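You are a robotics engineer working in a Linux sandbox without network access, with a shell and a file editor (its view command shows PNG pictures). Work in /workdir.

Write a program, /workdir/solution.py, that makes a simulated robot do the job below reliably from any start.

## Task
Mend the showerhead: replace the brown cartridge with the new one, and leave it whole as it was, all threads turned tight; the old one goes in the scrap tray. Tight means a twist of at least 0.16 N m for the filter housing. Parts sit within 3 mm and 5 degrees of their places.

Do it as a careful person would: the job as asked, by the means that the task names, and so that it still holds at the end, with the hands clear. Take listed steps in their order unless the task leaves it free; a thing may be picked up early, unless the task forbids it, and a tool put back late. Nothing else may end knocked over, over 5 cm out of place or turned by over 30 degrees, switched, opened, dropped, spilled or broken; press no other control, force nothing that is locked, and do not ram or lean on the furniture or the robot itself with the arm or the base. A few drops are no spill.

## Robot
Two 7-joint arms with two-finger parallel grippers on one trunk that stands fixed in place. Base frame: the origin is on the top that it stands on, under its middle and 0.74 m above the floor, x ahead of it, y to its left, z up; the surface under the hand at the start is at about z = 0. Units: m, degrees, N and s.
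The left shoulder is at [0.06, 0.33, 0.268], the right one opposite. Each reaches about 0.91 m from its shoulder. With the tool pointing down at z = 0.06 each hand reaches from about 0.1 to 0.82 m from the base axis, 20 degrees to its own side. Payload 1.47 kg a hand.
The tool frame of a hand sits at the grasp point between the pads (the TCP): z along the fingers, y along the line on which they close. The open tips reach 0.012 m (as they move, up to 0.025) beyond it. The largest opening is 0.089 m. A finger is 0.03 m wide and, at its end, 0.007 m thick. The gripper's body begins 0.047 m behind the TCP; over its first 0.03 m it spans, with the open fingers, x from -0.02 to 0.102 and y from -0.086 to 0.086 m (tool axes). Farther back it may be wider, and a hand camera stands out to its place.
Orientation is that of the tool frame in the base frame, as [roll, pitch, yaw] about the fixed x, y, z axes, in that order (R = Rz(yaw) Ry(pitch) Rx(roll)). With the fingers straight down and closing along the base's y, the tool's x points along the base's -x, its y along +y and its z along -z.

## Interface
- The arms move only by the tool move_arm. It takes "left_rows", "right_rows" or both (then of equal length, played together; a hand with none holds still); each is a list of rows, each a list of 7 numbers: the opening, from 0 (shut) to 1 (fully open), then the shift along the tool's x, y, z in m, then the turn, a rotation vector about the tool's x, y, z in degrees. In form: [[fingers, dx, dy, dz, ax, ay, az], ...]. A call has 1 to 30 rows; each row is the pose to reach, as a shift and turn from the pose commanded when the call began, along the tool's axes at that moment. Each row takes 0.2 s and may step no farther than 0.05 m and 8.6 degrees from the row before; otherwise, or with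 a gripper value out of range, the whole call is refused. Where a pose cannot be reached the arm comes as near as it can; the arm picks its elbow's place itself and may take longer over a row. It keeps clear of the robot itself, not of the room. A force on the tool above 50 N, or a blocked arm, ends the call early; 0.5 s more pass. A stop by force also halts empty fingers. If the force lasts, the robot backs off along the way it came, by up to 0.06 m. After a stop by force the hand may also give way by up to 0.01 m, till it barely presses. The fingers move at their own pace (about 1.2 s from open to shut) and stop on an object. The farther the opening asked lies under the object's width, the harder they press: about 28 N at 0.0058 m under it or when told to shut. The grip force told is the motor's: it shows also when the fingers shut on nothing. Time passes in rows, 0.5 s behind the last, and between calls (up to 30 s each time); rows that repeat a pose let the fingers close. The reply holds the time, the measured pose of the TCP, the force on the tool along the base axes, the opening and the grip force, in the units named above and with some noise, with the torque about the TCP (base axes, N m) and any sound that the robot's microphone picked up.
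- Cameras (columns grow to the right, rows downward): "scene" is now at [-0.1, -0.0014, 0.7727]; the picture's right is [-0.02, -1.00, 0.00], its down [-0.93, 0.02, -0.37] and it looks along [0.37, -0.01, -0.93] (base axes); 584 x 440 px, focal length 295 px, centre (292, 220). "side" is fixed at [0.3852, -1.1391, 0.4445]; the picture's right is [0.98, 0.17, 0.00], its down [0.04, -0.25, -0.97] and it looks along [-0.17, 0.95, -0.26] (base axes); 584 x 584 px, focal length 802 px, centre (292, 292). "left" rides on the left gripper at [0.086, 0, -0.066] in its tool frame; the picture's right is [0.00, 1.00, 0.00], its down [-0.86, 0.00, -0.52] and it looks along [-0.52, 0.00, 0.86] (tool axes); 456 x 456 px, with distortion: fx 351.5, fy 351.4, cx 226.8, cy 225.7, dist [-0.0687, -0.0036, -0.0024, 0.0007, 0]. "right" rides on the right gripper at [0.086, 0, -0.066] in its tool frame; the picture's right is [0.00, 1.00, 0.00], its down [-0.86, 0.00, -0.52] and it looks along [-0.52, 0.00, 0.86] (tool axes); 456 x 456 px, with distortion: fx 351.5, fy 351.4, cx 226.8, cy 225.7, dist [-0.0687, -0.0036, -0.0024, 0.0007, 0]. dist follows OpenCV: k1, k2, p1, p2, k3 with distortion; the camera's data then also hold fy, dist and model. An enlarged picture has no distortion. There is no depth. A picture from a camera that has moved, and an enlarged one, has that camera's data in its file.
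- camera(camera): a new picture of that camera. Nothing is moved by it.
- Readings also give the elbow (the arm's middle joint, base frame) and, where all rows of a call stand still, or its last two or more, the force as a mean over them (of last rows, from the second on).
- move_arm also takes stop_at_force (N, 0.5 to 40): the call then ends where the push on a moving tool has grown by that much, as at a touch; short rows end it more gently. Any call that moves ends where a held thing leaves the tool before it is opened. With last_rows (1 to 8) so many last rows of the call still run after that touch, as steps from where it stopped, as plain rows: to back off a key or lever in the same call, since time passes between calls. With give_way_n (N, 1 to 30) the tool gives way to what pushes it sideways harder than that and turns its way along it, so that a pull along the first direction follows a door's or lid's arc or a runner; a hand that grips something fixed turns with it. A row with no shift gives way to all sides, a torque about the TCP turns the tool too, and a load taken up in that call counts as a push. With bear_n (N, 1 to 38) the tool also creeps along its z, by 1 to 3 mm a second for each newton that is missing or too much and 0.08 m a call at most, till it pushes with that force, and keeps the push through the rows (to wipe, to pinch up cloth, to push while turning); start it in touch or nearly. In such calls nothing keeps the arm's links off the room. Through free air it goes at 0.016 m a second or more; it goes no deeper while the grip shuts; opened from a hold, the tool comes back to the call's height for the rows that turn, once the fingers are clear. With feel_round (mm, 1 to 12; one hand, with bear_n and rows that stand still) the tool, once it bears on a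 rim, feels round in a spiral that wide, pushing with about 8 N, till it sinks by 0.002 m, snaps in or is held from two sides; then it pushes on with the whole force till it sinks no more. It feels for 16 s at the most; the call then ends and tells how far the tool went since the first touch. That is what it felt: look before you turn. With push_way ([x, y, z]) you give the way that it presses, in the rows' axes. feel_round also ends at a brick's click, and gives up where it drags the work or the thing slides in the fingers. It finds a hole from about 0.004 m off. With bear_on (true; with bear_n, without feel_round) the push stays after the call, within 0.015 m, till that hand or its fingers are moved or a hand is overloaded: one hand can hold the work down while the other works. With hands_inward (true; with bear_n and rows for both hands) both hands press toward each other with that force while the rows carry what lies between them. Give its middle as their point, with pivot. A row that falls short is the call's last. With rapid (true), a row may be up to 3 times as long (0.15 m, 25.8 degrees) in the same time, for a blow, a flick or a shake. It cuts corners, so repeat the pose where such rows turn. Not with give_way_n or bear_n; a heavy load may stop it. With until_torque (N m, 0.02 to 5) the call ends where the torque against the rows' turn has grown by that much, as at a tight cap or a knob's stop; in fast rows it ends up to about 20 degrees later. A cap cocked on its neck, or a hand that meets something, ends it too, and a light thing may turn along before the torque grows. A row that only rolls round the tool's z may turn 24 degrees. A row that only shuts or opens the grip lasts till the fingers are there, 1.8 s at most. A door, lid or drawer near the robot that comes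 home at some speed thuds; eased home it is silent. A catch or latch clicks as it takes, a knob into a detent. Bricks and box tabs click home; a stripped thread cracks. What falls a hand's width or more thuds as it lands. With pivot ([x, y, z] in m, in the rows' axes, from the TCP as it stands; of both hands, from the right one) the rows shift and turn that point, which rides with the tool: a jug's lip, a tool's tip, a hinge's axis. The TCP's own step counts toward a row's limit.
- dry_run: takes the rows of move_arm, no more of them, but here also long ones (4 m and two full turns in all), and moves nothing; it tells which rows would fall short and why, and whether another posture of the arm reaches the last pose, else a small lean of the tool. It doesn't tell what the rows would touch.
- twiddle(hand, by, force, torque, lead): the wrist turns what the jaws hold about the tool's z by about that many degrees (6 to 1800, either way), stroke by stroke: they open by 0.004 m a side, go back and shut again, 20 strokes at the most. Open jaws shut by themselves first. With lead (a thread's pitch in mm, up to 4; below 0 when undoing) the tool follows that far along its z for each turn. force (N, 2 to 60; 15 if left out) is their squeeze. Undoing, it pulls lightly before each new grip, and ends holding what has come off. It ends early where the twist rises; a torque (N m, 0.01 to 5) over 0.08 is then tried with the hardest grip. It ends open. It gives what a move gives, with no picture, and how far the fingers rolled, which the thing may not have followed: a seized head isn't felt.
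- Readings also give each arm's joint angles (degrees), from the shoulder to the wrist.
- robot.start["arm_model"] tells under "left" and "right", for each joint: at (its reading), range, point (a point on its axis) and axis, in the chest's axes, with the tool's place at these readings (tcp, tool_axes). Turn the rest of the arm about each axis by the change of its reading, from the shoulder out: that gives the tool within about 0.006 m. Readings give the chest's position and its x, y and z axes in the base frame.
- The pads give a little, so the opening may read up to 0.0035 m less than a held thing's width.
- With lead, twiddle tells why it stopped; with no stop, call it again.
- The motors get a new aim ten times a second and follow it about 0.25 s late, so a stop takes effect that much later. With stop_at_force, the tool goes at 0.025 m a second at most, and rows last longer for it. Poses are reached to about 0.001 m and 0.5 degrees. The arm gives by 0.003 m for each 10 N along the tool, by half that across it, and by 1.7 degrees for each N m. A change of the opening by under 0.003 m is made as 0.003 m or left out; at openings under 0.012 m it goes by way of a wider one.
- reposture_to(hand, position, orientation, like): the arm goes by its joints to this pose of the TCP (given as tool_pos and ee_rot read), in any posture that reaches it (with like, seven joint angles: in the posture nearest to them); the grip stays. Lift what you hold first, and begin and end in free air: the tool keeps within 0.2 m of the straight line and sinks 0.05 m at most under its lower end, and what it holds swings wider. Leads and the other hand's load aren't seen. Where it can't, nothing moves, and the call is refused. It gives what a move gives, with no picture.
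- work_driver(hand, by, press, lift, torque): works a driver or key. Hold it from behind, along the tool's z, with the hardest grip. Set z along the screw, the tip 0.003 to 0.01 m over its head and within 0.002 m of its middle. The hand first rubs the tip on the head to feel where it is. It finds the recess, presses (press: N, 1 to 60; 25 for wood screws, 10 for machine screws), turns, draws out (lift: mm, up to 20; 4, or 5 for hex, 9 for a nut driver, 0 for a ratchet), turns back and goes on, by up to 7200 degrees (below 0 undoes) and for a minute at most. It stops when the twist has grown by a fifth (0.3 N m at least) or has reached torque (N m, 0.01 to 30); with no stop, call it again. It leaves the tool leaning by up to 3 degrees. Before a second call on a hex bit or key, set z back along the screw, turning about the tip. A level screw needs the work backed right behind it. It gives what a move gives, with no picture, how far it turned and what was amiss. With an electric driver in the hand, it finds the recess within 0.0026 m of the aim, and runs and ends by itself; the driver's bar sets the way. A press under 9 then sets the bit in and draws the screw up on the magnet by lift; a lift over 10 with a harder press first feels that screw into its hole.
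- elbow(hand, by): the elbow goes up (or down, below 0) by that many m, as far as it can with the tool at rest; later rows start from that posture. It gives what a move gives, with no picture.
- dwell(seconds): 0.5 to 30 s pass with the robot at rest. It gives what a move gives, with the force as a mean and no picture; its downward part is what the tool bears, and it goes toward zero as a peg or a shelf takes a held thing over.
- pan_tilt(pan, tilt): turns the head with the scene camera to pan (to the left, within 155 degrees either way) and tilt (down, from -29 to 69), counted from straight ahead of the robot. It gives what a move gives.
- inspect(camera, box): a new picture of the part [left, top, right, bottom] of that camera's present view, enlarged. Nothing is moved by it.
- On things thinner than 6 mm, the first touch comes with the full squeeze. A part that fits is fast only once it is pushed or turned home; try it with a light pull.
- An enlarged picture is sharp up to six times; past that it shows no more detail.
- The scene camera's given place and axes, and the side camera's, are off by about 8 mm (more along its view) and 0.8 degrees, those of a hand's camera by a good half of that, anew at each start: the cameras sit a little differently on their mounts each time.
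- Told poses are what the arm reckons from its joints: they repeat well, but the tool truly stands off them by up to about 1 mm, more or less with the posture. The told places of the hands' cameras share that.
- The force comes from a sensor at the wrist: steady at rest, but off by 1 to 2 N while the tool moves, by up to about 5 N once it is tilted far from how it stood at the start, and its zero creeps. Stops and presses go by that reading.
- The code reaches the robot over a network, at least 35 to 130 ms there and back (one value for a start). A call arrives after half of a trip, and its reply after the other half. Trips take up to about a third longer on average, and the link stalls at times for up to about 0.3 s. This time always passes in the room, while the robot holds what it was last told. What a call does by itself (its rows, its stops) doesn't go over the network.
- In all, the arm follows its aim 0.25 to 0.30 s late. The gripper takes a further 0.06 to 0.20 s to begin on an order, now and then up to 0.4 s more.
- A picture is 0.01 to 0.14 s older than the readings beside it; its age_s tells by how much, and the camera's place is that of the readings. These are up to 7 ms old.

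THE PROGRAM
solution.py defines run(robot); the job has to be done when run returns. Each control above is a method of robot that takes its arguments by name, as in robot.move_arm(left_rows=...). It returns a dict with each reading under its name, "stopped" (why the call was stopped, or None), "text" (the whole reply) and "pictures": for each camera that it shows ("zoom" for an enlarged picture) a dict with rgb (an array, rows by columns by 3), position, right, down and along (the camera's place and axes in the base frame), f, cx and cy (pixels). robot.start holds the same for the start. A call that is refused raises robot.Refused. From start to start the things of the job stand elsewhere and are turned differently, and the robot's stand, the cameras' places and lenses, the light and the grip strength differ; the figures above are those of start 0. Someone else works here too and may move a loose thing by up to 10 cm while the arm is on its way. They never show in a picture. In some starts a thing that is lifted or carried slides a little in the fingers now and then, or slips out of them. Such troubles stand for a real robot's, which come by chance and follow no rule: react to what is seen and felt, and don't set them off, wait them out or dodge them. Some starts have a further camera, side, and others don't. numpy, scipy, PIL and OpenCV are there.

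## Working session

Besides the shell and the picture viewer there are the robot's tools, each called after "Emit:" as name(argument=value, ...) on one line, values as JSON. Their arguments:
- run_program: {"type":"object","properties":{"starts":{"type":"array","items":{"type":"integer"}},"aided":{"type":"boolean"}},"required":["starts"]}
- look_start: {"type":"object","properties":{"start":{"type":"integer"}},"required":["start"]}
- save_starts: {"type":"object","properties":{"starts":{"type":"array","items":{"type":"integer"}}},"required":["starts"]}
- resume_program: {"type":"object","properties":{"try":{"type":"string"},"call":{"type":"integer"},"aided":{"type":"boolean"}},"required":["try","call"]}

Start 0 reads:
time_s: 0.0
left_tool_pos: [0.4632, 0.0012, 0.3308]
left_ee_rot: [-179.9, 0.0, -179.9]
left_force: [0.0, 0.0, 0.0]
left_ft_torque: [0.0, 0.0, 0.0]
left_finger_gap: 0.089
left_grip_force: 0.1
left_joint angles: [27.9, 8.4, 12.4, 90.1, -1.8, 81.7, -139.4]
left_elbow: [0.1369, 0.2761, 0.55]
right_tool_pos: [0.3514, -0.3009, 0.363]
right_ee_rot: [180.0, 0.0, 180.0]
right_force: [0.0, 0.0, 0.0]
right_ft_torque: [0.0, 0.0, 0.0]
right_finger_gap: 0.089
right_grip_force: 0.1
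right_joint angles: [74.0, -53.7, -37.7, 123.7, -30.2, 101.6, -137.3]
right_elbow: [0.033, -0.5419, 0.4749]
chest position: [0.0001, 0.0001, 0.268]
chest axes: [[1.0, 0.0, 0.0], [0.0, 1.0, 0.0], [0.0, 0.0, 1.0]]
head pan, tilt: [-1.4, 68.5]
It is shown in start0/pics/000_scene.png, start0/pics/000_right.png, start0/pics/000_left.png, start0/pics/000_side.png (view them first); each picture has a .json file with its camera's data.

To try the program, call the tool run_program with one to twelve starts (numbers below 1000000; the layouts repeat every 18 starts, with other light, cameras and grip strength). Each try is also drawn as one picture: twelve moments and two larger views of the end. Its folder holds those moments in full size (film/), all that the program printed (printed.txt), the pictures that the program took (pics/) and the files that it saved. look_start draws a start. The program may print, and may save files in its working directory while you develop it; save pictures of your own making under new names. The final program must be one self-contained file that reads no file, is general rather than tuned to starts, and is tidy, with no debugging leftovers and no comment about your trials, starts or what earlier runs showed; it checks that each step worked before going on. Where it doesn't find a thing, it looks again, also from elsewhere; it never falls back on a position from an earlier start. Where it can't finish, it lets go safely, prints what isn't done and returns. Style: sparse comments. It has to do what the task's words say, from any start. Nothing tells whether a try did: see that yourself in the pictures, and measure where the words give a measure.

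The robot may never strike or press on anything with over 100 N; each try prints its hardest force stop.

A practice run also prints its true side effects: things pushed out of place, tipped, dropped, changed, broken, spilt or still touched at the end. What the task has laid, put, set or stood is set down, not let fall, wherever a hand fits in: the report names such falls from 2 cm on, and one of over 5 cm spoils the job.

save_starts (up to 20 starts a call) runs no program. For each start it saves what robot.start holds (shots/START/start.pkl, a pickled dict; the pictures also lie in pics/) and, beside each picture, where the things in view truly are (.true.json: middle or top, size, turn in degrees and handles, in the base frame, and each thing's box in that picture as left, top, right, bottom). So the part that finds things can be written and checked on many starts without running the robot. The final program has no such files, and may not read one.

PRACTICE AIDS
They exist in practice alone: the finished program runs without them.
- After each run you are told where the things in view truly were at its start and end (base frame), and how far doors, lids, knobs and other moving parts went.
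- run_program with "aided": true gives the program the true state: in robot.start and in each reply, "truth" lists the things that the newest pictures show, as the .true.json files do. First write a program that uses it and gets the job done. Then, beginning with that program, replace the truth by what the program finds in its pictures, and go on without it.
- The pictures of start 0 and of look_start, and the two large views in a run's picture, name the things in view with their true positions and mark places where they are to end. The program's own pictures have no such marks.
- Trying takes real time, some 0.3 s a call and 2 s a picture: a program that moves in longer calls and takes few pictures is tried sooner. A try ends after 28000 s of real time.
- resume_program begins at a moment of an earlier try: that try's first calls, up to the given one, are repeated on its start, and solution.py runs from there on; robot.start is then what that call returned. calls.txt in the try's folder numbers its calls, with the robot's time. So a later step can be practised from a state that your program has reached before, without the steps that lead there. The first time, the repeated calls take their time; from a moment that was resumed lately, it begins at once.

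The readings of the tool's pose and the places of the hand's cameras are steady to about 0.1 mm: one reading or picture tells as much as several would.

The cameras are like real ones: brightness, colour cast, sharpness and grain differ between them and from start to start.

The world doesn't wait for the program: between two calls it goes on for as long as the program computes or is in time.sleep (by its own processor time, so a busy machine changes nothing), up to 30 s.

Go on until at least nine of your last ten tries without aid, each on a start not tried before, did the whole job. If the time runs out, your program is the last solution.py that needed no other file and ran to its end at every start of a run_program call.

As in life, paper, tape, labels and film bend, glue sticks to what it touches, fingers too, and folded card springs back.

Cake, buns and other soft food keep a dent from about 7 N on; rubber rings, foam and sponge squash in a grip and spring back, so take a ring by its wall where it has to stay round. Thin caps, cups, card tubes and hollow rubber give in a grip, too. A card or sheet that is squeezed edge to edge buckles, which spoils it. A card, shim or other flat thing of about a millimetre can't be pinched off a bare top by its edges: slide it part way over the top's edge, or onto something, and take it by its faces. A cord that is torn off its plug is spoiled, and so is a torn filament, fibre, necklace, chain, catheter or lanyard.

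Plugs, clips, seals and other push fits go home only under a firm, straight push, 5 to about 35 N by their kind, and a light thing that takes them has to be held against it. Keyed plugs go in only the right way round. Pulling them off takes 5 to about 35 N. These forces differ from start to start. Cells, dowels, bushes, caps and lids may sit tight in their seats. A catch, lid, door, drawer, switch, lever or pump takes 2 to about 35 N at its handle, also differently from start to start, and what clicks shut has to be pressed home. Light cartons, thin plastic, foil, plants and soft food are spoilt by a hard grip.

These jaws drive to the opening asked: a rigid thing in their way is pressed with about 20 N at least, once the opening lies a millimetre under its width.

```bash
cd /workdir; ls -laR . | head -50; cat start0/pics/*.json; nproc; free -g; python3 -c "import cv2, scipy, numpy; print(cv2.__version__, scipy.__version__, numpy.__version__)"; pip list 2>/dev/null
```

```text
.:
total 16
drwxr-xr-x  4 agent agent 4096 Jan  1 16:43 .
drwxr-xr-x 22 root  root  4096 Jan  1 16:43 ..
drwxr-xr-x  2 agent agent 4096 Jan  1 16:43 pics
drwxr-xr-x  3 agent agent 4096 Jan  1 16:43 start0

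./pics:
total 8
drwxr-xr-x 2 agent agent 4096 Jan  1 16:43 .
drwxr-xr-x 4 agent agent 4096 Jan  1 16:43 ..

./start0:
total 12
drwxr-xr-x 3 agent agent 4096 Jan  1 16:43 .
drwxr-xr-x 4 agent agent 4096 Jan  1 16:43 ..
drwxr-xr-x 2 agent agent 4096 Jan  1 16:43 pics

./start0/pics:
total 1400
drwxr-xr-x 2 agent agent   4096 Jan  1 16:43 .
drwxr-xr-x 3 agent agent   4096 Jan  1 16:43 ..
-rw-r--r-- 1 agent agent    276 Jan  1  1970 000_left.json
-rw-r--r-- 1 agent agent 230308 Jan  1  1970 000_left.png
-rw-r--r-- 1 agent agent    275 Jan  1  1970 000_right.json
-rw-r--r-- 1 agent agent 279706 Jan  1  1970 000_right.png
-rw-r--r-- 1 agent agent    197 Jan  1  1970 000_scene.json
-rw-r--r-- 1 agent agent 387203 Jan  1  1970 000_scene.png
-rw-r--r-- 1 agent agent    198 Jan  1  1970 000_side.json
-rw-r--r-- 1 agent agent 501028 Jan  1  1970 000_side.png
{"position": [0.3769, 0.0005, 0.3973], "right": [-0.0026, 1.0, -0.0003], "down": [0.8557, 0.0023, 0.5175], "along": [0.5175, 0.0011, -0.8557], "f": 351.5, "cx": 226.8, "cy": 225.7, "fy": 351.4, "dist": [-0.0687, -0.0036, -0.0024, 0.0007, 0], "model": "radial", "age_s": 0.025}{"position": [0.2657, -0.301, 0.429], "right": [-0.0009, 1.0, 0.0016], "down": [0.8552, -0.0001, 0.5183], "along": [0.5183, 0.0018, -0.8551], "f": 351.5, "cx": 226.8, "cy": 225.7, "fy": 351.4, "dist": [-0.0687, -0.0036, -0.0024, 0.0007, 0], "model": "radial", "age_s": 0.035}{"position": [-0.1, -0.0014, 0.7727], "right": [-0.0241, -0.9997, 0.0], "down": [-0.9301, 0.0224, -0.3665], "along": [0.3664, -0.0088, -0.9304], "f": 295.1, "cx": 292.0, "cy": 220.0, "age_s": 0.03}{"position": [0.3852, -1.1391, 0.4445], "right": [0.9846, 0.1748, 0.0], "down": [0.0449, -0.2527, -0.9665], "along": [-0.1689, 0.9516, -0.2566], "f": 802.3, "cx": 292.0, "cy": 292.0, "age_s": 0.108}2
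               total        used        free      shared  buff/cache   available
Mem:               3           0           3           0           0           3
Swap:              0           0           0
4.12.0 1.16.1 2.3.5
```

View /workdir/start0/pics/000_scene.png

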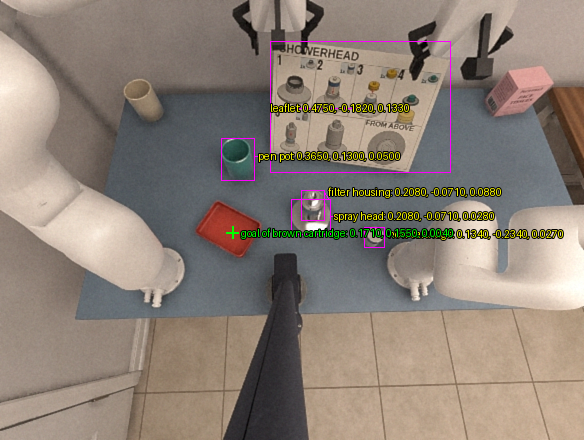

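View /workdir/start0/pics/000_right.png

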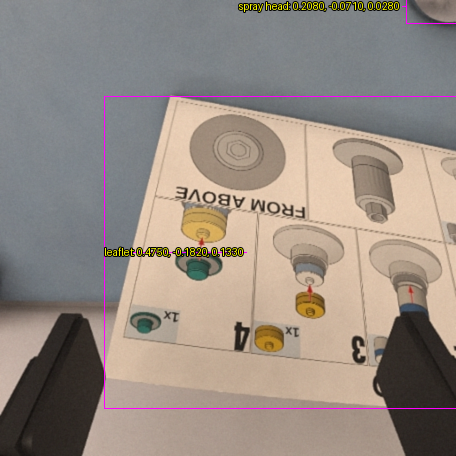

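View /workdir/start0/pics/000_left.png

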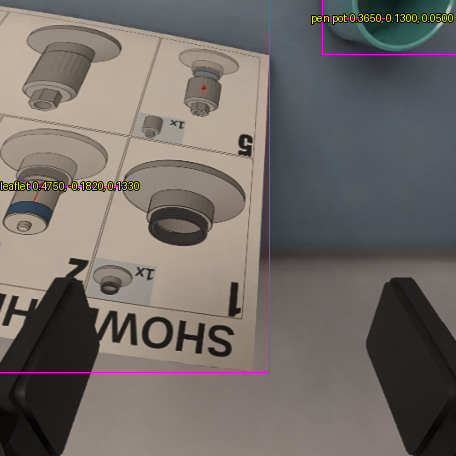

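View /workdir/start0/pics/000_side.png

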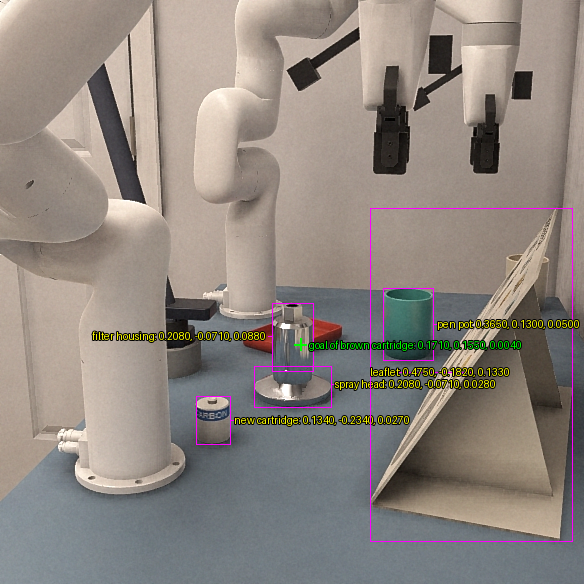

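Emit:
save_starts(starts=[0,1,2,3,4,5,6,7,8,9,10,11,12,13,14,15,16,17])

```text
shots/0: start.pkl, pics/000_scene.true.json, pics/000_right.true.json, pics/000_left.true.json, pics/000_side.true.json
shots/1: start.pkl, pics/000_scene.true.json, pics/000_right.true.json, pics/000_left.true.json, pics/000_side.true.json
shots/2: start.pkl, pics/000_scene.true.json, pics/000_right.true.json, pics/000_left.true.json, pics/000_side.true.json
shots/3: start.pkl, pics/000_scene.true.json, pics/000_right.true.json, pics/000_left.true.json, pics/000_side.true.json
shots/4: start.pkl, pics/000_scene.true.json, pics/000_right.true.json, pics/000_left.true.json, pics/000_side.true.json
shots/5: start.pkl, pics/000_scene.true.json, pics/000_right.true.json, pics/000_left.true.json, pics/000_side.true.json
shots/6: start.pkl, pics/000_scene.true.json, pics/000_right.true.json, pics/000_left.true.json, pics/000_side.true.json
shots/7: start.pkl, pics/000_scene.true.json, pics/000_right.true.json, pics/000_left.true.json, pics/000_side.true.json
shots/8: start.pkl, pics/000_scene.true.json, pics/000_right.true.json, pics/000_left.true.json, pics/000_side.true.json
shots/9: start.pkl, pics/000_scene.true.json, pics/000_right.true.json, pics/000_left.true.json, pics/000_side.true.json
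shots/10: start.pkl, pics/000_scene.true.json, pics/000_right.true.json, pics/000_left.true.json, pics/000_side.true.json
shots/11: start.pkl, pics/000_scene.true.json, pics/000_right.true.json, pics/000_left.true.json, pics/000_side.true.json
shots/12: start.pkl, pics/000_scene.true.json, pics/000_right.true.json, pics/000_left.true.json, pics/000_side.true.json
shots/13: start.pkl, pics/000_scene.true.json, pics/000_right.true.json, pics/000_left.true.json, pics/000_side.true.json
shots/14: start.pkl, pics/000_scene.true.json, pics/000_right.true.json, pics/000_left.true.json, pics/000_side.true.json
shots/15: start.pkl, pics/000_scene.true.json, pics/000_right.true.json, pics/000_left.true.json, pics/000_side.true.json
shots/16: start.pkl, pics/000_scene.true.json, pics/000_right.true.json, pics/000_left.true.json, pics/000_side.true.json
shots/17: start.pkl, pics/000_scene.true.json, pics/000_right.true.json, pics/000_left.true.json, pics/000_side.true.json
```

```bash
cd /workdir; ls shots/0 shots/0/pics; cat shots/0/pics/000_scene.true.json; echo; cat shots/0/pics/000_side.true.json; python3 -c "
import pickle
d=pickle.load(open('shots/0/start.pkl','rb'))
for k,v in d.items():
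    if k!='pictures': print(k, v)
for k,v in d['pictures'].items():
    print(k, {a:(b if a!='rgb' else b.shape) for a,b in v.items()})
"
```

```text
shots/0:
pics
start.pkl

shots/0/pics:
000_left.json
000_left.png
000_left.true.json
000_right.json
000_right.png
000_right.true.json
000_scene.json
000_scene.png
000_scene.true.json
000_side.json
000_side.png
000_side.true.json
{"time_s": 0.0, "things": [{"name": "spray head", "centre": [0.208, -0.071, 0.028], "size": [0.11, 0.11, 0.056], "yaw": -42.0, "tilt": 0, "foot_top_z": [0.0, 0.056], "box": [291, 199, 330, 234]}, {"name": "new cartridge", "centre": [0.134, -0.234, 0.027], "size": [0.042, 0.042, 0.054], "yaw": -86.0, "tilt": 0, "foot_top_z": [0.0, 0.054], "box": [364, 227, 384, 247]}, {"name": "filter housing", "centre": [0.208, -0.071, 0.088], "size": [0.058, 0.057, 0.087], "yaw": -42.0, "tilt": 0, "foot_top_z": [0.044, 0.131], "box": [301, 190, 324, 220]}, {"name": "scrap tray", "top": [0.171, 0.155, 0.004], "size": [0.136, 0.096], "yaw": -120.0}, {"name": "leaflet", "centre": [0.475, -0.182, 0.133], "size": [0.42, 0.193, 0.265], "yaw": -101.0, "tilt": 0, "foot_top_z": [0.0, 0.265], "box": [270, 41, 450, 172]}, {"name": "pen pot", "centre": [0.365, 0.13, 0.05], "size": [0.08, 0.078, 0.1], "yaw": -97.0, "tilt": 0, "foot_top_z": [0.0, 0.1], "box": [221, 138, 254, 180]}]}
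{"time_s": 0.0, "things": [{"name": "spray head", "centre": [0.208, -0.071, 0.028], "size": [0.11, 0.11, 0.056], "yaw": -42.0, "tilt": 0, "foot_top_z": [0.0, 0.056], "box": [254, 366, 331, 407]}, {"name": "new cartridge", "centre": [0.134, -0.234, 0.027], "size": [0.042, 0.042, 0.054], "yaw": -86.0, "tilt": 0, "foot_top_z": [0.0, 0.054], "box": [196, 396, 230, 444]}, {"name": "filter housing", "centre": [0.208, -0.071, 0.088], "size": [0.058, 0.057, 0.087], "yaw": -42.0, "tilt": 0, "foot_top_z": [0.044, 0.131], "box": [272, 303, 313, 371]}, {"name": "scrap tray", "top": [0.171, 0.155, 0.004], "size": [0.136, 0.096], "yaw": -120.0}, {"name": "leaflet", "centre": [0.475, -0.182, 0.133], "size": [0.42, 0.193, 0.265], "yaw": -101.0, "tilt": 0, "foot_top_z": [0.0, 0.265], "box": [370, 208, 572, 541]}, {"name": "pen pot", "centre": [0.365, 0.13, 0.05], "size": [0.08, 0.078, 0.1], "yaw": -97.0, "tilt": 0, "foot_top_z": [0.0, 0.1], "box": [383, 288, 433, 360]}]}stopped None
text time_s: 0.0
left_tool_pos: [0.4632, 0.0012, 0.3308]
left_ee_rot: [-179.9, 0.0, -179.9]
left_force: [0.0, 0.0, 0.0]
left_ft_torque: [0.0, 0.0, 0.0]
left_finger_gap: 0.089
left_grip_force: 0.1
left_joint angles: [27.9, 8.4, 12.4, 90.1, -1.8, 81.7, -139.4]
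left_elbow: [0.1369, 0.2761, 0.55]
right_tool_pos: [0.3514, -0.3009, 0.363]
right_ee_rot: [180.0, 0.0, 180.0]
right_force: [0.0, 0.0, 0.0]
right_ft_torque: [0.0, 0.0, 0.0]
right_finger_gap: 0.089
right_grip_force: 0.1
right_joint angles: [74.0, -53.7, -37.7, 123.7, -30.2, 101.6, -137.3]
right_elbow: [0.033, -0.5419, 0.4749]
chest position: [0.0001, 0.0001, 0.268]
chest axes: [[1.0, 0.0, 0.0], [0.0, 1.0, 0.0], [0.0, 0.0, 1.0]]
head pan, tilt: [-1.4, 68.5]
time_s 0.0
left_tool_pos [0.4632, 0.0012, 0.3308]
left_ee_rot [-179.9, 0.0, -179.9]
left_force [0.0, 0.0, 0.0]
left_ft_torque [0.0, 0.0, 0.0]
left_finger_gap 0.089
left_grip_force 0.1
left_joint angles [27.9, 8.4, 12.4, 90.1, -1.8, 81.7, -139.4]
left_elbow [0.1369, 0.2761, 0.55]
right_tool_pos [0.3514, -0.3009, 0.363]
right_ee_rot [180.0, 0.0, 180.0]
right_force [0.0, 0.0, 0.0]
right_ft_torque [0.0, 0.0, 0.0]
right_finger_gap 0.089
right_grip_force 0.1
right_joint angles [74.0, -53.7, -37.7, 123.7, -30.2, 101.6, -137.3]
right_elbow [0.033, -0.5419, 0.4749]
chest position [0.0001, 0.0001, 0.268]
chest axes [[1.0, 0.0, 0.0], [0.0, 1.0, 0.0], [0.0, 0.0, 1.0]]
head pan, tilt [-1.4, 68.5]
arm_model {'left': {'at': [27.94, 8.4, 12.4, 90.1, -1.76, 81.67, -139.43], 'range': [[-175.0, 175.0], [-116.0, 118.0], [-175.0, 175.0], [-3.0, 181.0], [-175.0, 175.0], [-95.0, 178.0], [-175.0, 175.0]], 'point': [[0.06, 0.33, 0.0], [0.06, 0.33, 0.0], [0.0978, 0.31, 0.2899], [0.1373, 0.2762, 0.2824], [0.4052, 0.0508, 0.3096], [0.4052, 0.0508, 0.3096], [0.463, 0.0014, 0.2127]], 'axis': [[0.0, 0.0, -1.0], [0.4685, 0.8834, 0.0], [-0.129, 0.0684, -0.9893], [0.6453, 0.7633, -0.0314], [-0.7527, 0.6423, 0.1444], [0.649, 0.7608, -0.001], [0.0002, 0.0011, 1.0]], 'slides': [False, False, False, False, False, False, False], 'tcp': [0.463, 0.0012, 0.0629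], 'tool_axes': [[-1.0, -0.0018, 0.0002], [-0.0018, 1.0, -0.0011], [-0.0002, -0.0011, -1.0]]}, 'right': {'at': [73.99, -53.7, -37.7, 123.71, -30.2, 101.6, -137.3], 'range': [[-175.0, 175.0], [-116.0, 118.0], [-175.0, 175.0], [-3.0, 181.0], [-175.0, 175.0], [-95.0, 178.0], [-175.0, 175.0]], 'point': [[0.06, -0.33, 0.0], [0.06, -0.33, 0.0], [-0.0051, -0.557, 0.1735], [0.0325, -0.5422, 0.207], [0.2955, -0.3526, 0.3417], [0.2955, -0.3526, 0.3417], [0.3514, -0.301, 0.2448]], 'axis': [[0.0, 0.0, 1.0], [-0.9612, 0.2758, 0.0], [-0.2223, -0.7747, 0.592], [-0.6607, 0.5662, 0.4929], [0.7198, 0.6641, 0.202], [-0.6781, 0.7349, 0.0002], [0.0005, 0.0007, -1.0]], 'slides': [False, False, False, False, False, False, False], 'tcp': [0.3515, -0.3009, 0.095], 'tool_axes': [[-1.0, 0.0, -0.0005], [0.0, 1.0, 0.0007], [0.0005, 0.0007, -1.0]]}}
scene {'position': array([-0.1   , -0.0014,  0.7727]), 'right': array([-0.0241, -0.9997,  0.    ]), 'down': array([-0.9301,  0.0224, -0.3665]), 'along': array([ 0.3664, -0.0088, -0.9304]), 'f': 295.1, 'cx': 292.0, 'cy': 220.0, 'age_s': 0.03, 'rgb': (440, 584, 3)}
right {'position': array([ 0.2657, -0.301 ,  0.429 ]), 'right': array([-9.0e-04,  1.0e+00,  1.6e-03]), 'down': array([ 8.552e-01, -1.000e-04,  5.183e-01]), 'along': array([ 0.5183,  0.0018, -0.8551]), 'f': 351.5, 'cx': 226.8, 'cy': 225.7, 'fy': 351.4, 'dist': array([-0.0687, -0.0036, -0.0024,  0.0007,  0.    ]), 'model': 'radial', 'age_s': 0.035, 'rgb': (456, 456, 3)}
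left {'position': array([0.3769, 0.0005, 0.3973]), 'right': array([-2.6e-03,  1.0e+00, -3.0e-04]), 'down': array([0.8557, 0.0023, 0.5175]), 'along': array([ 0.5175,  0.0011, -0.8557]), 'f': 351.5, 'cx': 226.8, 'cy': 225.7, 'fy': 351.4, 'dist': array([-0.0687, -0.0036, -0.0024,  0.0007,  0.    ]), 'model': 'radial', 'age_s': 0.025, 'rgb': (456, 456, 3)}
side {'position': array([ 0.3852, -1.1391,  0.4445]), 'right': array([0.9846, 0.1748, 0.    ]), 'down': array([ 0.0449, -0.2527, -0.9665]), 'along': array([-0.1689,  0.9516, -0.2566]), 'f': 802.3, 'cx': 292.0, 'cy': 292.0, 'age_s': 0.108, 'rgb': (584, 584, 3)}
```

```bash
cd /workdir; mkdir -p tmp; cat > tmp/mont.py <<'E'
import pickle, cv2, numpy as np, json
for cam in ['scene','side']:
  ims=[]
  for s in range(18):
    d=pickle.load(open(f'shots/{s}/start.pkl','rb'))
    if cam not in d['pictures']: print(s,'no',cam); continue
    im=d['pictures'][cam]['rgb'][:,:,::-1].copy()
    cv2.putText(im,str(s),(5,25),0,0.9,(0,255,255),2)
    ims.append(im)
  for k in range(0,len(ims),6):
    g=ims[k:k+6]
    while len(g)<6: g.append(np.zeros_like(g[0]))
    cv2.imwrite(f'tmp/m_{cam}_{k//6}.png',np.vstack([np.hstack(g[:3]),np.hstack(g[3:])]))
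for s in range(18):
    t=json.load(open(f'shots/{s}/pics/000_scene.true.json'))
    d=pickle.load(open(f'shots/{s}/start.pkl','rb'))
    print(s, d['left_tool_pos'], d['right_tool_pos'], d['pictures']['scene']['position'], d.get('head pan, tilt'))
    for x in (t if isinstance(t,list) else t.get('things',t)):
        print('   ',x)
E
python3 tmp/mont.py | cut -c1-260
```

```text
0 [0.4632, 0.0012, 0.3308] [0.3514, -0.3009, 0.363] [-0.1    -0.0014  0.7727] [-1.4, 68.5]
    {'name': 'spray head', 'centre': [0.208, -0.071, 0.028], 'size': [0.11, 0.11, 0.056], 'yaw': -42.0, 'tilt': 0, 'foot_top_z': [0.0, 0.056], 'box': [291, 199, 330, 234]}
    {'name': 'new cartridge', 'centre': [0.134, -0.234, 0.027], 'size': [0.042, 0.042, 0.054], 'yaw': -86.0, 'tilt': 0, 'foot_top_z': [0.0, 0.054], 'box': [364, 227, 384, 247]}
    {'name': 'filter housing', 'centre': [0.208, -0.071, 0.088], 'size': [0.058, 0.057, 0.087], 'yaw': -42.0, 'tilt': 0, 'foot_top_z': [0.044, 0.131], 'box': [301, 190, 324, 220]}
    {'name': 'scrap tray', 'top': [0.171, 0.155, 0.004], 'size': [0.136, 0.096], 'yaw': -120.0}
    {'name': 'leaflet', 'centre': [0.475, -0.182, 0.133], 'size': [0.42, 0.193, 0.265], 'yaw': -101.0, 'tilt': 0, 'foot_top_z': [0.0, 0.265], 'box': [270, 41, 450, 172]}
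    {'name': 'pen pot', 'centre': [0.365, 0.13, 0.05], 'size': [0.08, 0.078, 0.1], 'yaw': -97.0, 'tilt': 0, 'foot_top_z': [0.0, 0.1], 'box': [221, 138, 254, 180]}
1 [0.4556, -0.0804, 0.257] [0.3526, -0.5348, 0.3517] [-0.104  -0.0276  0.7744] [-26.3, 66.9]
    {'name': 'spray head', 'centre': [0.159, -0.202, 0.028], 'size': [0.11, 0.11, 0.056], 'yaw': -75.0, 'tilt': 0, 'foot_top_z': [0.0, 0.056], 'box': [291, 214, 330, 248]}
    {'name': 'new cartridge', 'centre': [0.246, -0.527, 0.027], 'size': [0.042, 0.042, 0.054], 'yaw': -54.0, 'tilt': 0, 'foot_top_z': [0.0, 0.054]}
    {'name': 'filter housing', 'centre': [0.159, -0.202, 0.088], 'size': [0.058, 0.057, 0.087], 'yaw': -75.0, 'tilt': 0, 'foot_top_z': [0.044, 0.131], 'box': [301, 205, 324, 234]}
    {'name': 'scrap tray', 'top': [0.171, 0.067, 0.004], 'size': [0.136, 0.096], 'yaw': -119.0}
    {'name': 'pen pot', 'centre': [0.365, 0.03, 0.05], 'size': [0.08, 0.078, 0.1], 'yaw': -97.0, 'tilt': 0, 'foot_top_z': [0.0, 0.1], 'box': [185, 176, 223, 217]}
    {'name': 'leaflet', 'centre': [0.475, -0.295, 0.133], 'size': [0.42, 0.193, 0.265], 'yaw': -95.0, 'tilt': 0, 'foot_top_z': [0.0, 0.265], 'box': [210, 36, 362, 183]}
    {'name': 'scrap tray', 'centre': [0.171, 0.067, 0.011], 'size': [0.15, 0.11, 0.022], 'yaw': -119.0, 'tilt': 0, 'foot_top_z': [0.0, 0.022], 'box': [189, 245, 250, 288]}
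2 [0.3577, 0.5318, 0.365] [0.3853, 0.0695, 0.3625] [-0.1047  0.042   0.7803] [37.2, 61.8]
    {'name': 'spray head', 'centre': [0.155, 0.225, 0.028], 'size': [0.11, 0.11, 0.056], 'yaw': -91.0, 'tilt': 0, 'foot_top_z': [0.0, 0.056], 'box': [280, 235, 314, 264]}
    {'name': 'new cartridge', 'centre': [0.247, 0.025, 0.027], 'size': [0.042, 0.042, 0.054], 'yaw': -167.0, 'tilt': 0, 'foot_top_z': [0.0, 0.054], 'box': [357, 252, 374, 270]}
    {'name': 'filter housing', 'centre': [0.155, 0.225, 0.088], 'size': [0.058, 0.057, 0.087], 'yaw': -91.0, 'tilt': 0, 'foot_top_z': [0.044, 0.131], 'box': [287, 226, 307, 252]}
    {'name': 'scrap tray', 'top': [0.226, 0.478, 0.004], 'size': [0.136, 0.096], 'yaw': -87.0}
    {'name': 'leaflet', 'centre': [0.418, 0.227, 0.133], 'size': [0.42, 0.193, 0.265], 'yaw': -89.0, 'tilt': 0, 'foot_top_z': [0.0, 0.265], 'box': [282, 103, 433, 247]}
    {'name': 'pen pot', 'centre': [0.365, 0.53, 0.05], 'size': [0.08, 0.078, 0.1], 'yaw': -97.0, 'tilt': 0, 'foot_top_z': [0.0, 0.1], 'box': [256, 140, 279, 173]}
    {'name': 'scrap tray', 'centre': [0.226, 0.478, 0.011], 'size': [0.15, 0.11, 0.022], 'yaw': -87.0, 'tilt': 0, 'foot_top_z': [0.0, 0.022]}
3 [0.4621, -0.0205, 0.3478] [0.3884, -0.4866, 0.3501] [-0.1021 -0.0224  0.7741] [-21.1, 67.2]
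    {'name': 'spray head', 'centre': [0.109, -0.151, 0.028], 'size': [0.11, 0.11, 0.056], 'yaw': -122.0, 'tilt': 0, 'foot_top_z': [0.0, 0.056], 'box': [288, 233, 326, 269]}
    {'name': 'new cartridge', 'centre': [0.254, -0.403, 0.027], 'size': [0.042, 0.042, 0.054], 'yaw': 122.0, 'tilt': 0, 'foot_top_z': [0.0, 0.054]}
    {'name': 'filter housing', 'centre': [0.109, -0.151, 0.088], 'size': [0.058, 0.057, 0.087], 'yaw': -122.0, 'tilt': 0, 'foot_top_z': [0.044, 0.131], 'box': [297, 228, 320, 256]}
    {'name': 'scrap tray', 'top': [0.211, 0.051, 0.004], 'size': [0.136, 0.096], 'yaw': -57.0}
    {'name': 'pen pot', 'centre': [0.365, 0.03, 0.05], 'size': [0.08, 0.078, 0.1], 'yaw': -97.0, 'tilt': 0, 'foot_top_z': [0.0, 0.1], 'box': [201, 168, 235, 208]}
    {'name': 'leaflet', 'centre': [0.469, -0.258, 0.133], 'size': [0.42, 0.193, 0.265], 'yaw': -96.0, 'tilt': 0, 'foot_top_z': [0.0, 0.265], 'box': [213, 52, 367, 182]}
    {'name': 'scrap tray', 'centre': [0.211, 0.051, 0.011], 'size': [0.15, 0.11, 0.022], 'yaw': -57.0, 'tilt': 0, 'foot_top_z': [0.0, 0.022], 'box': [198, 212, 259, 272]}
4 [0.4214, 0.483, 0.2988] [0.3891, 0.0464, 0.3131] [-0.1262  0.0594  0.7793] [60.3, 62.6]
    {'name': 'spray head', 'centre': [0.198, 0.268, 0.028], 'size': [0.11, 0.11, 0.056], 'yaw': -129.0, 'tilt': 0, 'foot_top_z': [0.0, 0.056], 'box': [334, 224, 372, 252]}
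    {'name': 'new cartridge', 'centre': [0.098, 0.121, 0.027], 'size': [0.042, 0.042, 0.054], 'yaw': -39.0, 'tilt': 0, 'foot_top_z': [0.0, 0.054], 'box': [346, 284, 365, 304]}
    {'name': 'filter housing', 'centre': [0.198, 0.268, 0.088], 'size': [0.058, 0.057, 0.087], 'yaw': -129.0, 'tilt': 0, 'foot_top_z': [0.044, 0.131], 'box': [345, 210, 370, 239]}
    {'name': 'pen pot', 'centre': [0.365, 0.53, 0.05], 'size': [0.08, 0.078, 0.1], 'yaw': -97.0, 'tilt': 0, 'foot_top_z': [0.0, 0.1], 'box': [337, 126, 366, 160]}
    {'name': 'leaflet', 'centre': [0.438, 0.2, 0.133], 'size': [0.42, 0.193, 0.265], 'yaw': -82.0, 'tilt': 0, 'foot_top_z': [0.0, 0.265], 'box': [366, 101, 567, 290]}
    {'name': 'scrap tray', 'centre': [0.095, 0.516, 0.011], 'size': [0.15, 0.11, 0.022], 'yaw': -79.0, 'tilt': 0, 'foot_top_z': [0.0, 0.022], 'box': [255, 169, 284, 213]}
5 [0.4604, 0.4812, 0.281] [0.5785, 0.0132, 0.2794] [-0.103   0.0223  0.7735] [21.6, 67.8]
    {'name': 'spray head', 'centre': [0.049, 0.172, 0.028], 'size': [0.11, 0.11, 0.056], 'yaw': -120.0, 'tilt': 0, 'foot_top_z': [0.0, 0.056], 'box': [241, 241, 282, 281]}
    {'name': 'new cartridge', 'centre': [0.154, 0.02, 0.027], 'size': [0.042, 0.042, 0.054], 'yaw': -168.0, 'tilt': 0, 'foot_top_z': [0.0, 0.054], 'box': [320, 234, 337, 254]}
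    {'name': 'filter housing', 'centre': [0.049, 0.172, 0.088], 'size': [0.058, 0.057, 0.087], 'yaw': -120.0, 'tilt': 0, 'foot_top_z': [0.044, 0.131], 'box': [246, 239, 271, 268]}
    {'name': 'scrap tray', 'top': [0.29, 0.368, 0.004], 'size': [0.136, 0.096], 'yaw': -118.0}
    {'name': 'pen pot', 'centre': [0.421, 0.187, 0.05], 'size': [0.08, 0.078, 0.1], 'yaw': -142.0, 'tilt': 0, 'foot_top_z': [0.0, 0.1], 'box': [292, 122, 320, 163]}
    {'name': 'scrap tray', 'centre': [0.29, 0.368, 0.011], 'size': [0.15, 0.11, 0.022], 'yaw': -118.0, 'tilt': 0, 'foot_top_z': [0.0, 0.022], 'box': [225, 141, 263, 192]}
    {'name': 'leaflet', 'centre': [0.278, -0.091, 0.133], 'size': [0.42, 0.193, 0.265], 'yaw': -140.0, 'tilt': 0, 'foot_top_z': [0.0, 0.265], 'box': [321, 93, 487, 304]}
    {'name': 'pen pot', 'centre': [0.788, 0.244, 0.05], 'size': [0.08, 0.078, 0.1], 'yaw': -144.0, 'tilt': 0, 'foot_top_z': [0.0, 0.1], 'box': [315, 36, 341, 77]}
6 [0.5239, -0.0225, 0.2791] [0.4515, -0.4722, 0.3078] [-0.1059 -0.0174  0.7704] [-17.8, 70.7]
    {'name': 'spray head', 'centre': [0.181, -0.111, 0.028], 'size': [0.11, 0.11, 0.056], 'yaw': -30.0, 'tilt': 0, 'foot_top_z': [0.0, 0.056], 'box': [275, 191, 313, 224]}
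    {'name': 'new cartridge', 'centre': [0.183, -0.36, 0.027], 'size': [0.042, 0.042, 0.054], 'yaw': -92.0, 'tilt': 0, 'foot_top_z': [0.0, 0.054], 'box': [367, 169, 384, 188]}
    {'name': 'filter housing', 'centre': [0.181, -0.111, 0.088], 'size': [0.058, 0.057, 0.087], 'yaw': -30.0, 'tilt': 0, 'foot_top_z': [0.044, 0.131], 'box': [283, 181, 305, 210]}
    {'name': 'scrap tray', 'top': [0.125, 0.106, 0.004], 'size': [0.136, 0.096], 'yaw': -95.0}
    {'name': 'leaflet', 'centre': [0.471, -0.222, 0.133], 'size': [0.42, 0.193, 0.265], 'yaw': -98.0, 'tilt': 0, 'foot_top_z': [0.0, 0.265], 'box': [213, 15, 382, 151]}
    {'name': 'pen pot', 'centre': [0.365, 0.13, 0.05], 'size': [0.08, 0.078, 0.1], 'yaw': -97.0, 'tilt': 0, 'foot_top_z': [0.0, 0.1], 'box': [172, 144, 212, 186]}
    {'name': 'face tissues box', 'centre': [0.585, -0.73, 0.06], 'size': [0.11, 0.07, 0.12], 'yaw': -81.0, 'tilt': 0, 'foot_top_z': [0.0, 0.12]}
7 [0.412, 0.3398, 0.2721] [0.5272, -0.0852, 0.357] [-0.0955 -0.0011  0.776 ] [-1.0, 65.4]
    {'name': 'spray head', 'centre': [0.128, 0.04, 0.028], 'size': [0.11, 0.11, 0.056], 'yaw': 108.0, 'tilt': 0, 'foot_top_z': [0.0, 0.056], 'box': [258, 239, 293, 271]}
    {'name': 'new cartridge', 'centre': [0.046, 0.152, 0.027], 'size': [0.042, 0.042, 0.054], 'yaw': -88.0, 'tilt': 0, 'foot_top_z': [0.0, 0.054], 'box': [228, 271, 245, 288]}
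    {'name': 'filter housing', 'centre': [0.128, 0.04, 0.088], 'size': [0.058, 0.057, 0.087], 'yaw': 108.0, 'tilt': 0, 'foot_top_z': [0.044, 0.131], 'box': [264, 235, 284, 260]}
    {'name': 'scrap tray', 'top': [0.079, -0.189, 0.004], 'size': [0.136, 0.096], 'yaw': 87.0}
8 [0.4012, 0.5044, 0.322] [0.4616, 0.0325, 0.2961] [-0.1128  0.0465  0.7774] [44.7, 64.2]
    {'name': 'spray head', 'centre': [0.112, 0.174, 0.028], 'size': [0.11, 0.11, 0.056], 'yaw': -114.0, 'tilt': 0, 'foot_top_z': [0.0, 0.056], 'box': [298, 242, 334, 276]}
    {'name': 'new cartridge', 'centre': [0.105, -0.004, 0.027], 'size': [0.042, 0.042, 0.054], 'yaw': 172.0, 'tilt': 0, 'foot_top_z': [0.0, 0.054], 'box': [355, 292, 372, 309]}
    {'name': 'filter housing', 'centre': [0.112, 0.174, 0.088], 'size': [0.058, 0.057, 0.087], 'yaw': -114.0, 'tilt': 0, 'foot_top_z': [0.044, 0.131], 'box': [307, 237, 329, 263]}
    {'name': 'scrap tray', 'top': [0.267, 0.385, 0.004], 'size': [0.136, 0.096], 'yaw': -138.0}
    {'name': 'leaflet', 'centre': [0.34, -0.036, 0.133], 'size': [0.42, 0.193, 0.265], 'yaw': -130.0, 'tilt': 0, 'foot_top_z': [0.0, 0.265], 'box': [371, 144, 541, 332]}
    {'name': 'pen pot', 'centre': [0.492, 0.258, 0.05], 'size': [0.08, 0.078, 0.1], 'yaw': -142.0, 'tilt': 0, 'foot_top_z': [0.0, 0.1], 'box': [359, 144, 390, 180]}
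    {'name': 'scrap tray', 'centre': [0.267, 0.385, 0.011], 'size': [0.15, 0.11, 0.022], 'yaw': -138.0, 'tilt': 0, 'foot_top_z': [0.0, 0.022], 'box': [307, 167, 318, 206]}
9 [0.3701, 0.1297, 0.3568] [0.4112, -0.2128, 0.3117] [-9.630e-02 -2.000e-04  7.753e-01] [-0.2, 66.0]
    {'name': 'spray head', 'centre': [0.157, -0.002, 0.028], 'size': [0.11, 0.11, 0.056], 'yaw': 125.0, 'tilt': 0, 'foot_top_z': [0.0, 0.056], 'box': [273, 233, 315, 271]}
    {'name': 'new cartridge', 'centre': [0.073, 0.169, 0.027], 'size': [0.042, 0.042, 0.054], 'yaw': 23.0, 'tilt': 0, 'foot_top_z': [0.0, 0.054], 'box': [215, 271, 236, 291]}
    {'name': 'filter housing', 'centre': [0.157, -0.002, 0.088], 'size': [0.058, 0.057, 0.087], 'yaw': 125.0, 'tilt': 0, 'foot_top_z': [0.044, 0.131], 'box': [281, 225, 305, 256]}
    {'name': 'scrap tray', 'top': [0.034, -0.188, 0.004], 'size': [0.136, 0.096], 'yaw': 90.0}
10 [0.4135, 0.4899, 0.2989] [0.3889, 0.0419, 0.3568] [-0.1003  0.034   0.7796] [29.7, 62.3]
    {'name': 'spray head', 'centre': [0.187, 0.247, 0.028], 'size': [0.11, 0.11, 0.056], 'yaw': -71.0, 'tilt': 0, 'foot_top_z': [0.0, 0.056], 'box': [263, 221, 299, 253]}
    {'name': 'new cartridge', 'centre': [0.276, 0.002, 0.027], 'size': [0.042, 0.042, 0.054], 'yaw': -178.0, 'tilt': 0, 'foot_top_z': [0.0, 0.054], 'box': [361, 235, 379, 255]}
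    {'name': 'filter housing', 'centre': [0.187, 0.247, 0.088], 'size': [0.058, 0.057, 0.087], 'yaw': -71.0, 'tilt': 0, 'foot_top_z': [0.044, 0.131], 'box': [269, 211, 291, 239]}
    {'name': 'scrap tray', 'top': [0.21, 0.478, 0.004], 'size': [0.136, 0.096], 'yaw': -102.0}
    {'name': 'pen pot', 'centre': [0.365, 0.53, 0.05], 'size': [0.08, 0.078, 0.1], 'yaw': -97.0, 'tilt': 0, 'foot_top_z': [0.0, 0.1]}
    {'name': 'leaflet', 'centre': [0.475, 0.18, 0.133], 'size': [0.42, 0.193, 0.265], 'yaw': -82.0, 'tilt': 0, 'foot_top_z': [0.0, 0.265], 'box': [272, 83, 437, 219]}
    {'name': 'scrap tray', 'centre': [0.21, 0.478, 0.011], 'size': [0.15, 0.11, 0.022], 'yaw': -102.0, 'tilt': 0, 'foot_top_z': [0.0, 0.022]}
11 [0.3851, 0.07, 0.3351] [0.3904, -0.2483, 0.3153] [-0.0869  0.0072  0.784 ] [5.6, 58.8]
    {'name': 'spray head', 'centre': [0.161, -0.027, 0.028], 'size': [0.11, 0.11, 0.056], 'yaw': -90.0, 'tilt': 0, 'foot_top_z': [0.0, 0.056], 'box': [293, 271, 328, 305]}
    {'name': 'new cartridge', 'centre': [0.182, -0.245, 0.027], 'size': [0.042, 0.042, 0.054], 'yaw': -173.0, 'tilt': 0, 'foot_top_z': [0.0, 0.054], 'box': [373, 275, 391, 293]}
    {'name': 'filter housing', 'centre': [0.161, -0.027, 0.088], 'size': [0.058, 0.057, 0.087], 'yaw': -90.0, 'tilt': 0, 'foot_top_z': [0.044, 0.131], 'box': [302, 266, 323, 292]}
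    {'name': 'scrap tray', 'top': [0.227, 0.148, 0.004], 'size': [0.136, 0.096], 'yaw': -90.0}
    {'name': 'leaflet', 'centre': [0.473, -0.22, 0.133], 'size': [0.42, 0.193, 0.265], 'yaw': -108.0, 'tilt': 0, 'foot_top_z': [0.0, 0.265], 'box': [305, 130, 465, 251]}
    {'name': 'pen pot', 'centre': [0.365, 0.13, 0.05], 'size': [0.08, 0.078, 0.1], 'yaw': -97.0, 'tilt': 0, 'foot_top_z': [0.0, 0.1], 'box': [256, 203, 281, 237]}
    {'name': 'scrap tray', 'centre': [0.227, 0.148, 0.011], 'size': [0.15, 0.11, 0.022], 'yaw': -90.0, 'tilt': 0, 'foot_top_z': [0.0, 0.022], 'box': [234, 244, 283, 280]}
12 [0.4052, 0.4286, 0.2965] [0.3874, 0.0578, 0.3097] [-0.1111  0.0414  0.7757] [40.2, 65.7]
    {'name': 'spray head', 'centre': [0.123, 0.178, 0.028], 'size': [0.11, 0.11, 0.056], 'yaw': -9.0, 'tilt': 0, 'foot_top_z': [0.0, 0.056], 'box': [291, 229, 330, 265]}
    {'name': 'new cartridge', 'centre': [0.248, 0.201, 0.027], 'size': [0.042, 0.042, 0.054], 'yaw': -72.0, 'tilt': 0, 'foot_top_z': [0.0, 0.054], 'box': [323, 199, 339, 218]}
    {'name': 'filter housing', 'centre': [0.123, 0.178, 0.088], 'size': [0.058, 0.057, 0.087], 'yaw': -9.0, 'tilt': 0, 'foot_top_z': [0.044, 0.131], 'box': [300, 223, 324, 252]}
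    {'name': 'scrap tray', 'top': [0.204, 0.461, 0.004], 'size': [0.136, 0.096], 'yaw': -130.0}
    {'name': 'leaflet', 'centre': [0.439, 0.206, 0.133], 'size': [0.42, 0.193, 0.265], 'yaw': -97.0, 'tilt': 0, 'foot_top_z': [0.0, 0.265], 'box': [299, 54, 473, 234]}
    {'name': 'pen pot', 'centre': [0.365, 0.53, 0.05], 'size': [0.08, 0.078, 0.1], 'yaw': -97.0, 'tilt': 0, 'foot_top_z': [0.0, 0.1], 'box': [261, 102, 286, 142]}
    {'name': 'scrap tray', 'centre': [0.204, 0.461, 0.011], 'size': [0.15, 0.11, 0.022], 'yaw': -130.0, 'tilt': 0, 'foot_top_z': [0.0, 0.022]}
13 [0.4626, -0.0084, 0.3443] [0.0684, -0.7302, 0.2723] [-0.1056 -0.0323  0.775 ] [-30.7, 66.3]
    {'name': 'spray head', 'centre': [0.195, -0.346, 0.028], 'size': [0.11, 0.11, 0.056], 'yaw': -107.0, 'tilt': 0, 'foot_top_z': [0.0, 0.056], 'box': [310, 184, 340, 209]}
    {'name': 'new cartridge', 'centre': [0.2, -0.459, 0.027], 'size': [0.042, 0.042, 0.054], 'yaw': -6.0, 'tilt': 0, 'foot_top_z': [0.0, 0.054]}
    {'name': 'filter housing', 'centre': [0.195, -0.346, 0.088], 'size': [0.058, 0.057, 0.087], 'yaw': -107.0, 'tilt': 0, 'foot_top_z': [0.044, 0.131], 'box': [318, 175, 335, 198]}
    {'name': 'scrap tray', 'top': [0.136, -0.121, 0.004], 'size': [0.136, 0.096], 'yaw': 12.0}
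    {'name': 'pen pot', 'centre': [0.365, 0.03, 0.05], 'size': [0.08, 0.078, 0.1], 'yaw': -97.0, 'tilt': 0, 'foot_top_z': [0.0, 0.1], 'box': [193, 185, 225, 217]}
    {'name': 'leaflet', 'centre': [0.459, -0.3, 0.133], 'size': [0.42, 0.193, 0.265], 'yaw': -107.0, 'tilt': 0, 'foot_top_z': [0.0, 0.265], 'box': [204, 74, 335, 183]}
14 [0.1856, 0.71, 0.2867] [0.3864, 0.0609, 0.3292] [-0.1034  0.0372  0.7787] [33.3, 63.1]
    {'name': 'spray head', 'centre': [0.207, 0.291, 0.028], 'size': [0.11, 0.11, 0.056], 'yaw': -72.0, 'tilt': 0, 'foot_top_z': [0.0, 0.056], 'box': [262, 207, 293, 234]}
    {'name': 'new cartridge', 'centre': [0.241, 0.042, 0.027], 'size': [0.042, 0.042, 0.054], 'yaw': 40.0, 'tilt': 0, 'foot_top_z': [0.0, 0.054], 'box': [337, 237, 352, 254]}
    {'name': 'filter housing', 'centre': [0.207, 0.291, 0.088], 'size': [0.058, 0.057, 0.087], 'yaw': -72.0, 'tilt': 0, 'foot_top_z': [0.044, 0.131], 'box': [268, 198, 286, 222]}
    {'name': 'scrap tray', 'top': [0.109, 0.541, 0.004], 'size': [0.136, 0.096], 'yaw': -84.0}
    {'name': 'leaflet', 'centre': [0.434, 0.245, 0.133], 'size': [0.42, 0.193, 0.265], 'yaw': -89.0, 'tilt': 0, 'foot_top_z': [0.0, 0.265], 'box': [267, 95, 404, 227]}
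    {'name': 'scrap tray', 'centre': [0.109, 0.541, 0.011], 'size': [0.15, 0.11, 0.022], 'yaw': -84.0, 'tilt': 0, 'foot_top_z': [0.0, 0.022], 'box': [181, 189, 207, 222]}
    {'name': 'pen pot', 'centre': [0.365, 0.53, 0.05], 'size': [0.08, 0.078, 0.1], 'yaw': -97.0, 'tilt': 0, 'foot_top_z': [0.0, 0.1], 'box': [247, 137, 260, 151]}
15 [0.433, 0.4552, 0.3141] [0.4548, 0.0863, 0.2886] [-0.1038  0.0422  0.781 ] [36.9, 61.2]
    {'name': 'spray head', 'centre': [0.169, 0.213, 0.028], 'size': [0.11, 0.11, 0.056], 'yaw': -11.0, 'tilt': 0, 'foot_top_z': [0.0, 0.056], 'box': [281, 233, 311, 259]}
    {'name': 'new cartridge', 'centre': [0.177, -0.042, 0.027], 'size': [0.042, 0.042, 0.054], 'yaw': 136.0, 'tilt': 0, 'foot_top_z': [0.0, 0.054], 'box': [352, 276, 369, 292]}
    {'name': 'filter housing', 'centre': [0.169, 0.213, 0.088], 'size': [0.058, 0.057, 0.087], 'yaw': -11.0, 'tilt': 0, 'foot_top_z': [0.044, 0.131], 'box': [288, 225, 306, 248]}
    {'name': 'scrap tray', 'top': [0.103, 0.554, 0.004], 'size': [0.136, 0.096], 'yaw': -59.0}
    {'name': 'leaflet', 'centre': [0.398, 0.243, 0.133], 'size': [0.42, 0.193, 0.265], 'yaw': -80.0, 'tilt': 0, 'foot_top_z': [0.0, 0.265], 'box': [270, 122, 405, 239]}
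    {'name': 'pen pot', 'centre': [0.365, 0.53, 0.05], 'size': [0.08, 0.078, 0.1], 'yaw': -97.0, 'tilt': 0, 'foot_top_z': [0.0, 0.1], 'box': [252, 149, 273, 179]}
16 [0.4177, 0.4864, 0.2671] [0.3902, 0.03, 0.2928] [-0.1111  0.0342  0.7724] [35.0, 68.8]
    {'name': 'spray head', 'centre': [0.214, 0.213, 0.028], 'size': [0.11, 0.11, 0.056], 'yaw': -123.0, 'tilt': 0, 'foot_top_z': [0.0, 0.056], 'box': [287, 180, 326, 213]}
    {'name': 'new cartridge', 'centre': [0.158, -0.033, 0.027], 'size': [0.042, 0.042, 0.054], 'yaw': -68.0, 'tilt': 0, 'foot_top_z': [0.0, 0.054], 'box': [362, 248, 383, 268]}
    {'name': 'filter housing', 'centre': [0.214, 0.213, 0.088], 'size': [0.058, 0.057, 0.087], 'yaw': -123.0, 'tilt': 0, 'foot_top_z': [0.044, 0.131], 'box': [297, 168, 319, 199]}
    {'name': 'pen pot', 'centre': [0.365, 0.53, 0.05], 'size': [0.08, 0.078, 0.1], 'yaw': -97.0, 'tilt': 0, 'foot_top_z': [0.0, 0.1]}
    {'name': 'leaflet', 'centre': [0.461, 0.244, 0.133], 'size': [0.42, 0.193, 0.265], 'yaw': -91.0, 'tilt': 0, 'foot_top_z': [0.0, 0.265], 'box': [276, 13, 439, 191]}
    {'name': 'scrap tray', 'centre': [0.181, 0.484, 0.011], 'size': [0.15, 0.11, 0.022], 'yaw': -65.0, 'tilt': 0, 'foot_top_z': [0.0, 0.022]}
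    {'name': 'pen pot', 'centre': [0.585, 0.83, 0.05], 'size': [0.08, 0.078, 0.1], 'yaw': -99.0, 'tilt': 0, 'foot_top_z': [0.0, 0.1]}
17 [0.3842, 0.5127, 0.3472] [0.4536, 0.0898, 0.2743] [-0.106   0.0273  0.7729] [26.8, 68.2]
    {'name': 'spray head', 'centre': [0.079, 0.144, 0.028], 'size': [0.11, 0.11, 0.056], 'yaw': -123.0, 'tilt': 0, 'foot_top_z': [0.0, 0.056], 'box': [265, 229, 299, 259]}
    {'name': 'new cartridge', 'centre': [0.216, 0.087, 0.027], 'size': [0.042, 0.042, 0.054], 'yaw': 152.0, 'tilt': 0, 'foot_top_z': [0.0, 0.054], 'box': [309, 205, 323, 222]}
    {'name': 'filter housing', 'centre': [0.079, 0.144, 0.088], 'size': [0.058, 0.057, 0.087], 'yaw': -123.0, 'tilt': 0, 'foot_top_z': [0.044, 0.131], 'box': [271, 224, 291, 248]}
    {'name': 'scrap tray', 'top': [0.219, 0.329, 0.004], 'size': [0.136, 0.096], 'yaw': -38.0}
    {'name': 'leaflet', 'centre': [0.474, 0.186, 0.133], 'size': [0.42, 0.193, 0.265], 'yaw': -89.0, 'tilt': 0, 'foot_top_z': [0.0, 0.265], 'box': [260, 58, 407, 191]}
    {'name': 'pen pot', 'centre': [0.365, 0.53, 0.05], 'size': [0.08, 0.078, 0.1], 'yaw': -97.0, 'tilt': 0, 'foot_top_z': [0.0, 0.1]}
    {'name': 'scrap tray', 'centre': [0.219, 0.329, 0.011], 'size': [0.15, 0.11, 0.022], 'yaw': -38.0, 'tilt': 0, 'foot_top_z': [0.0, 0.022], 'box': [234, 166, 279, 207]}
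```

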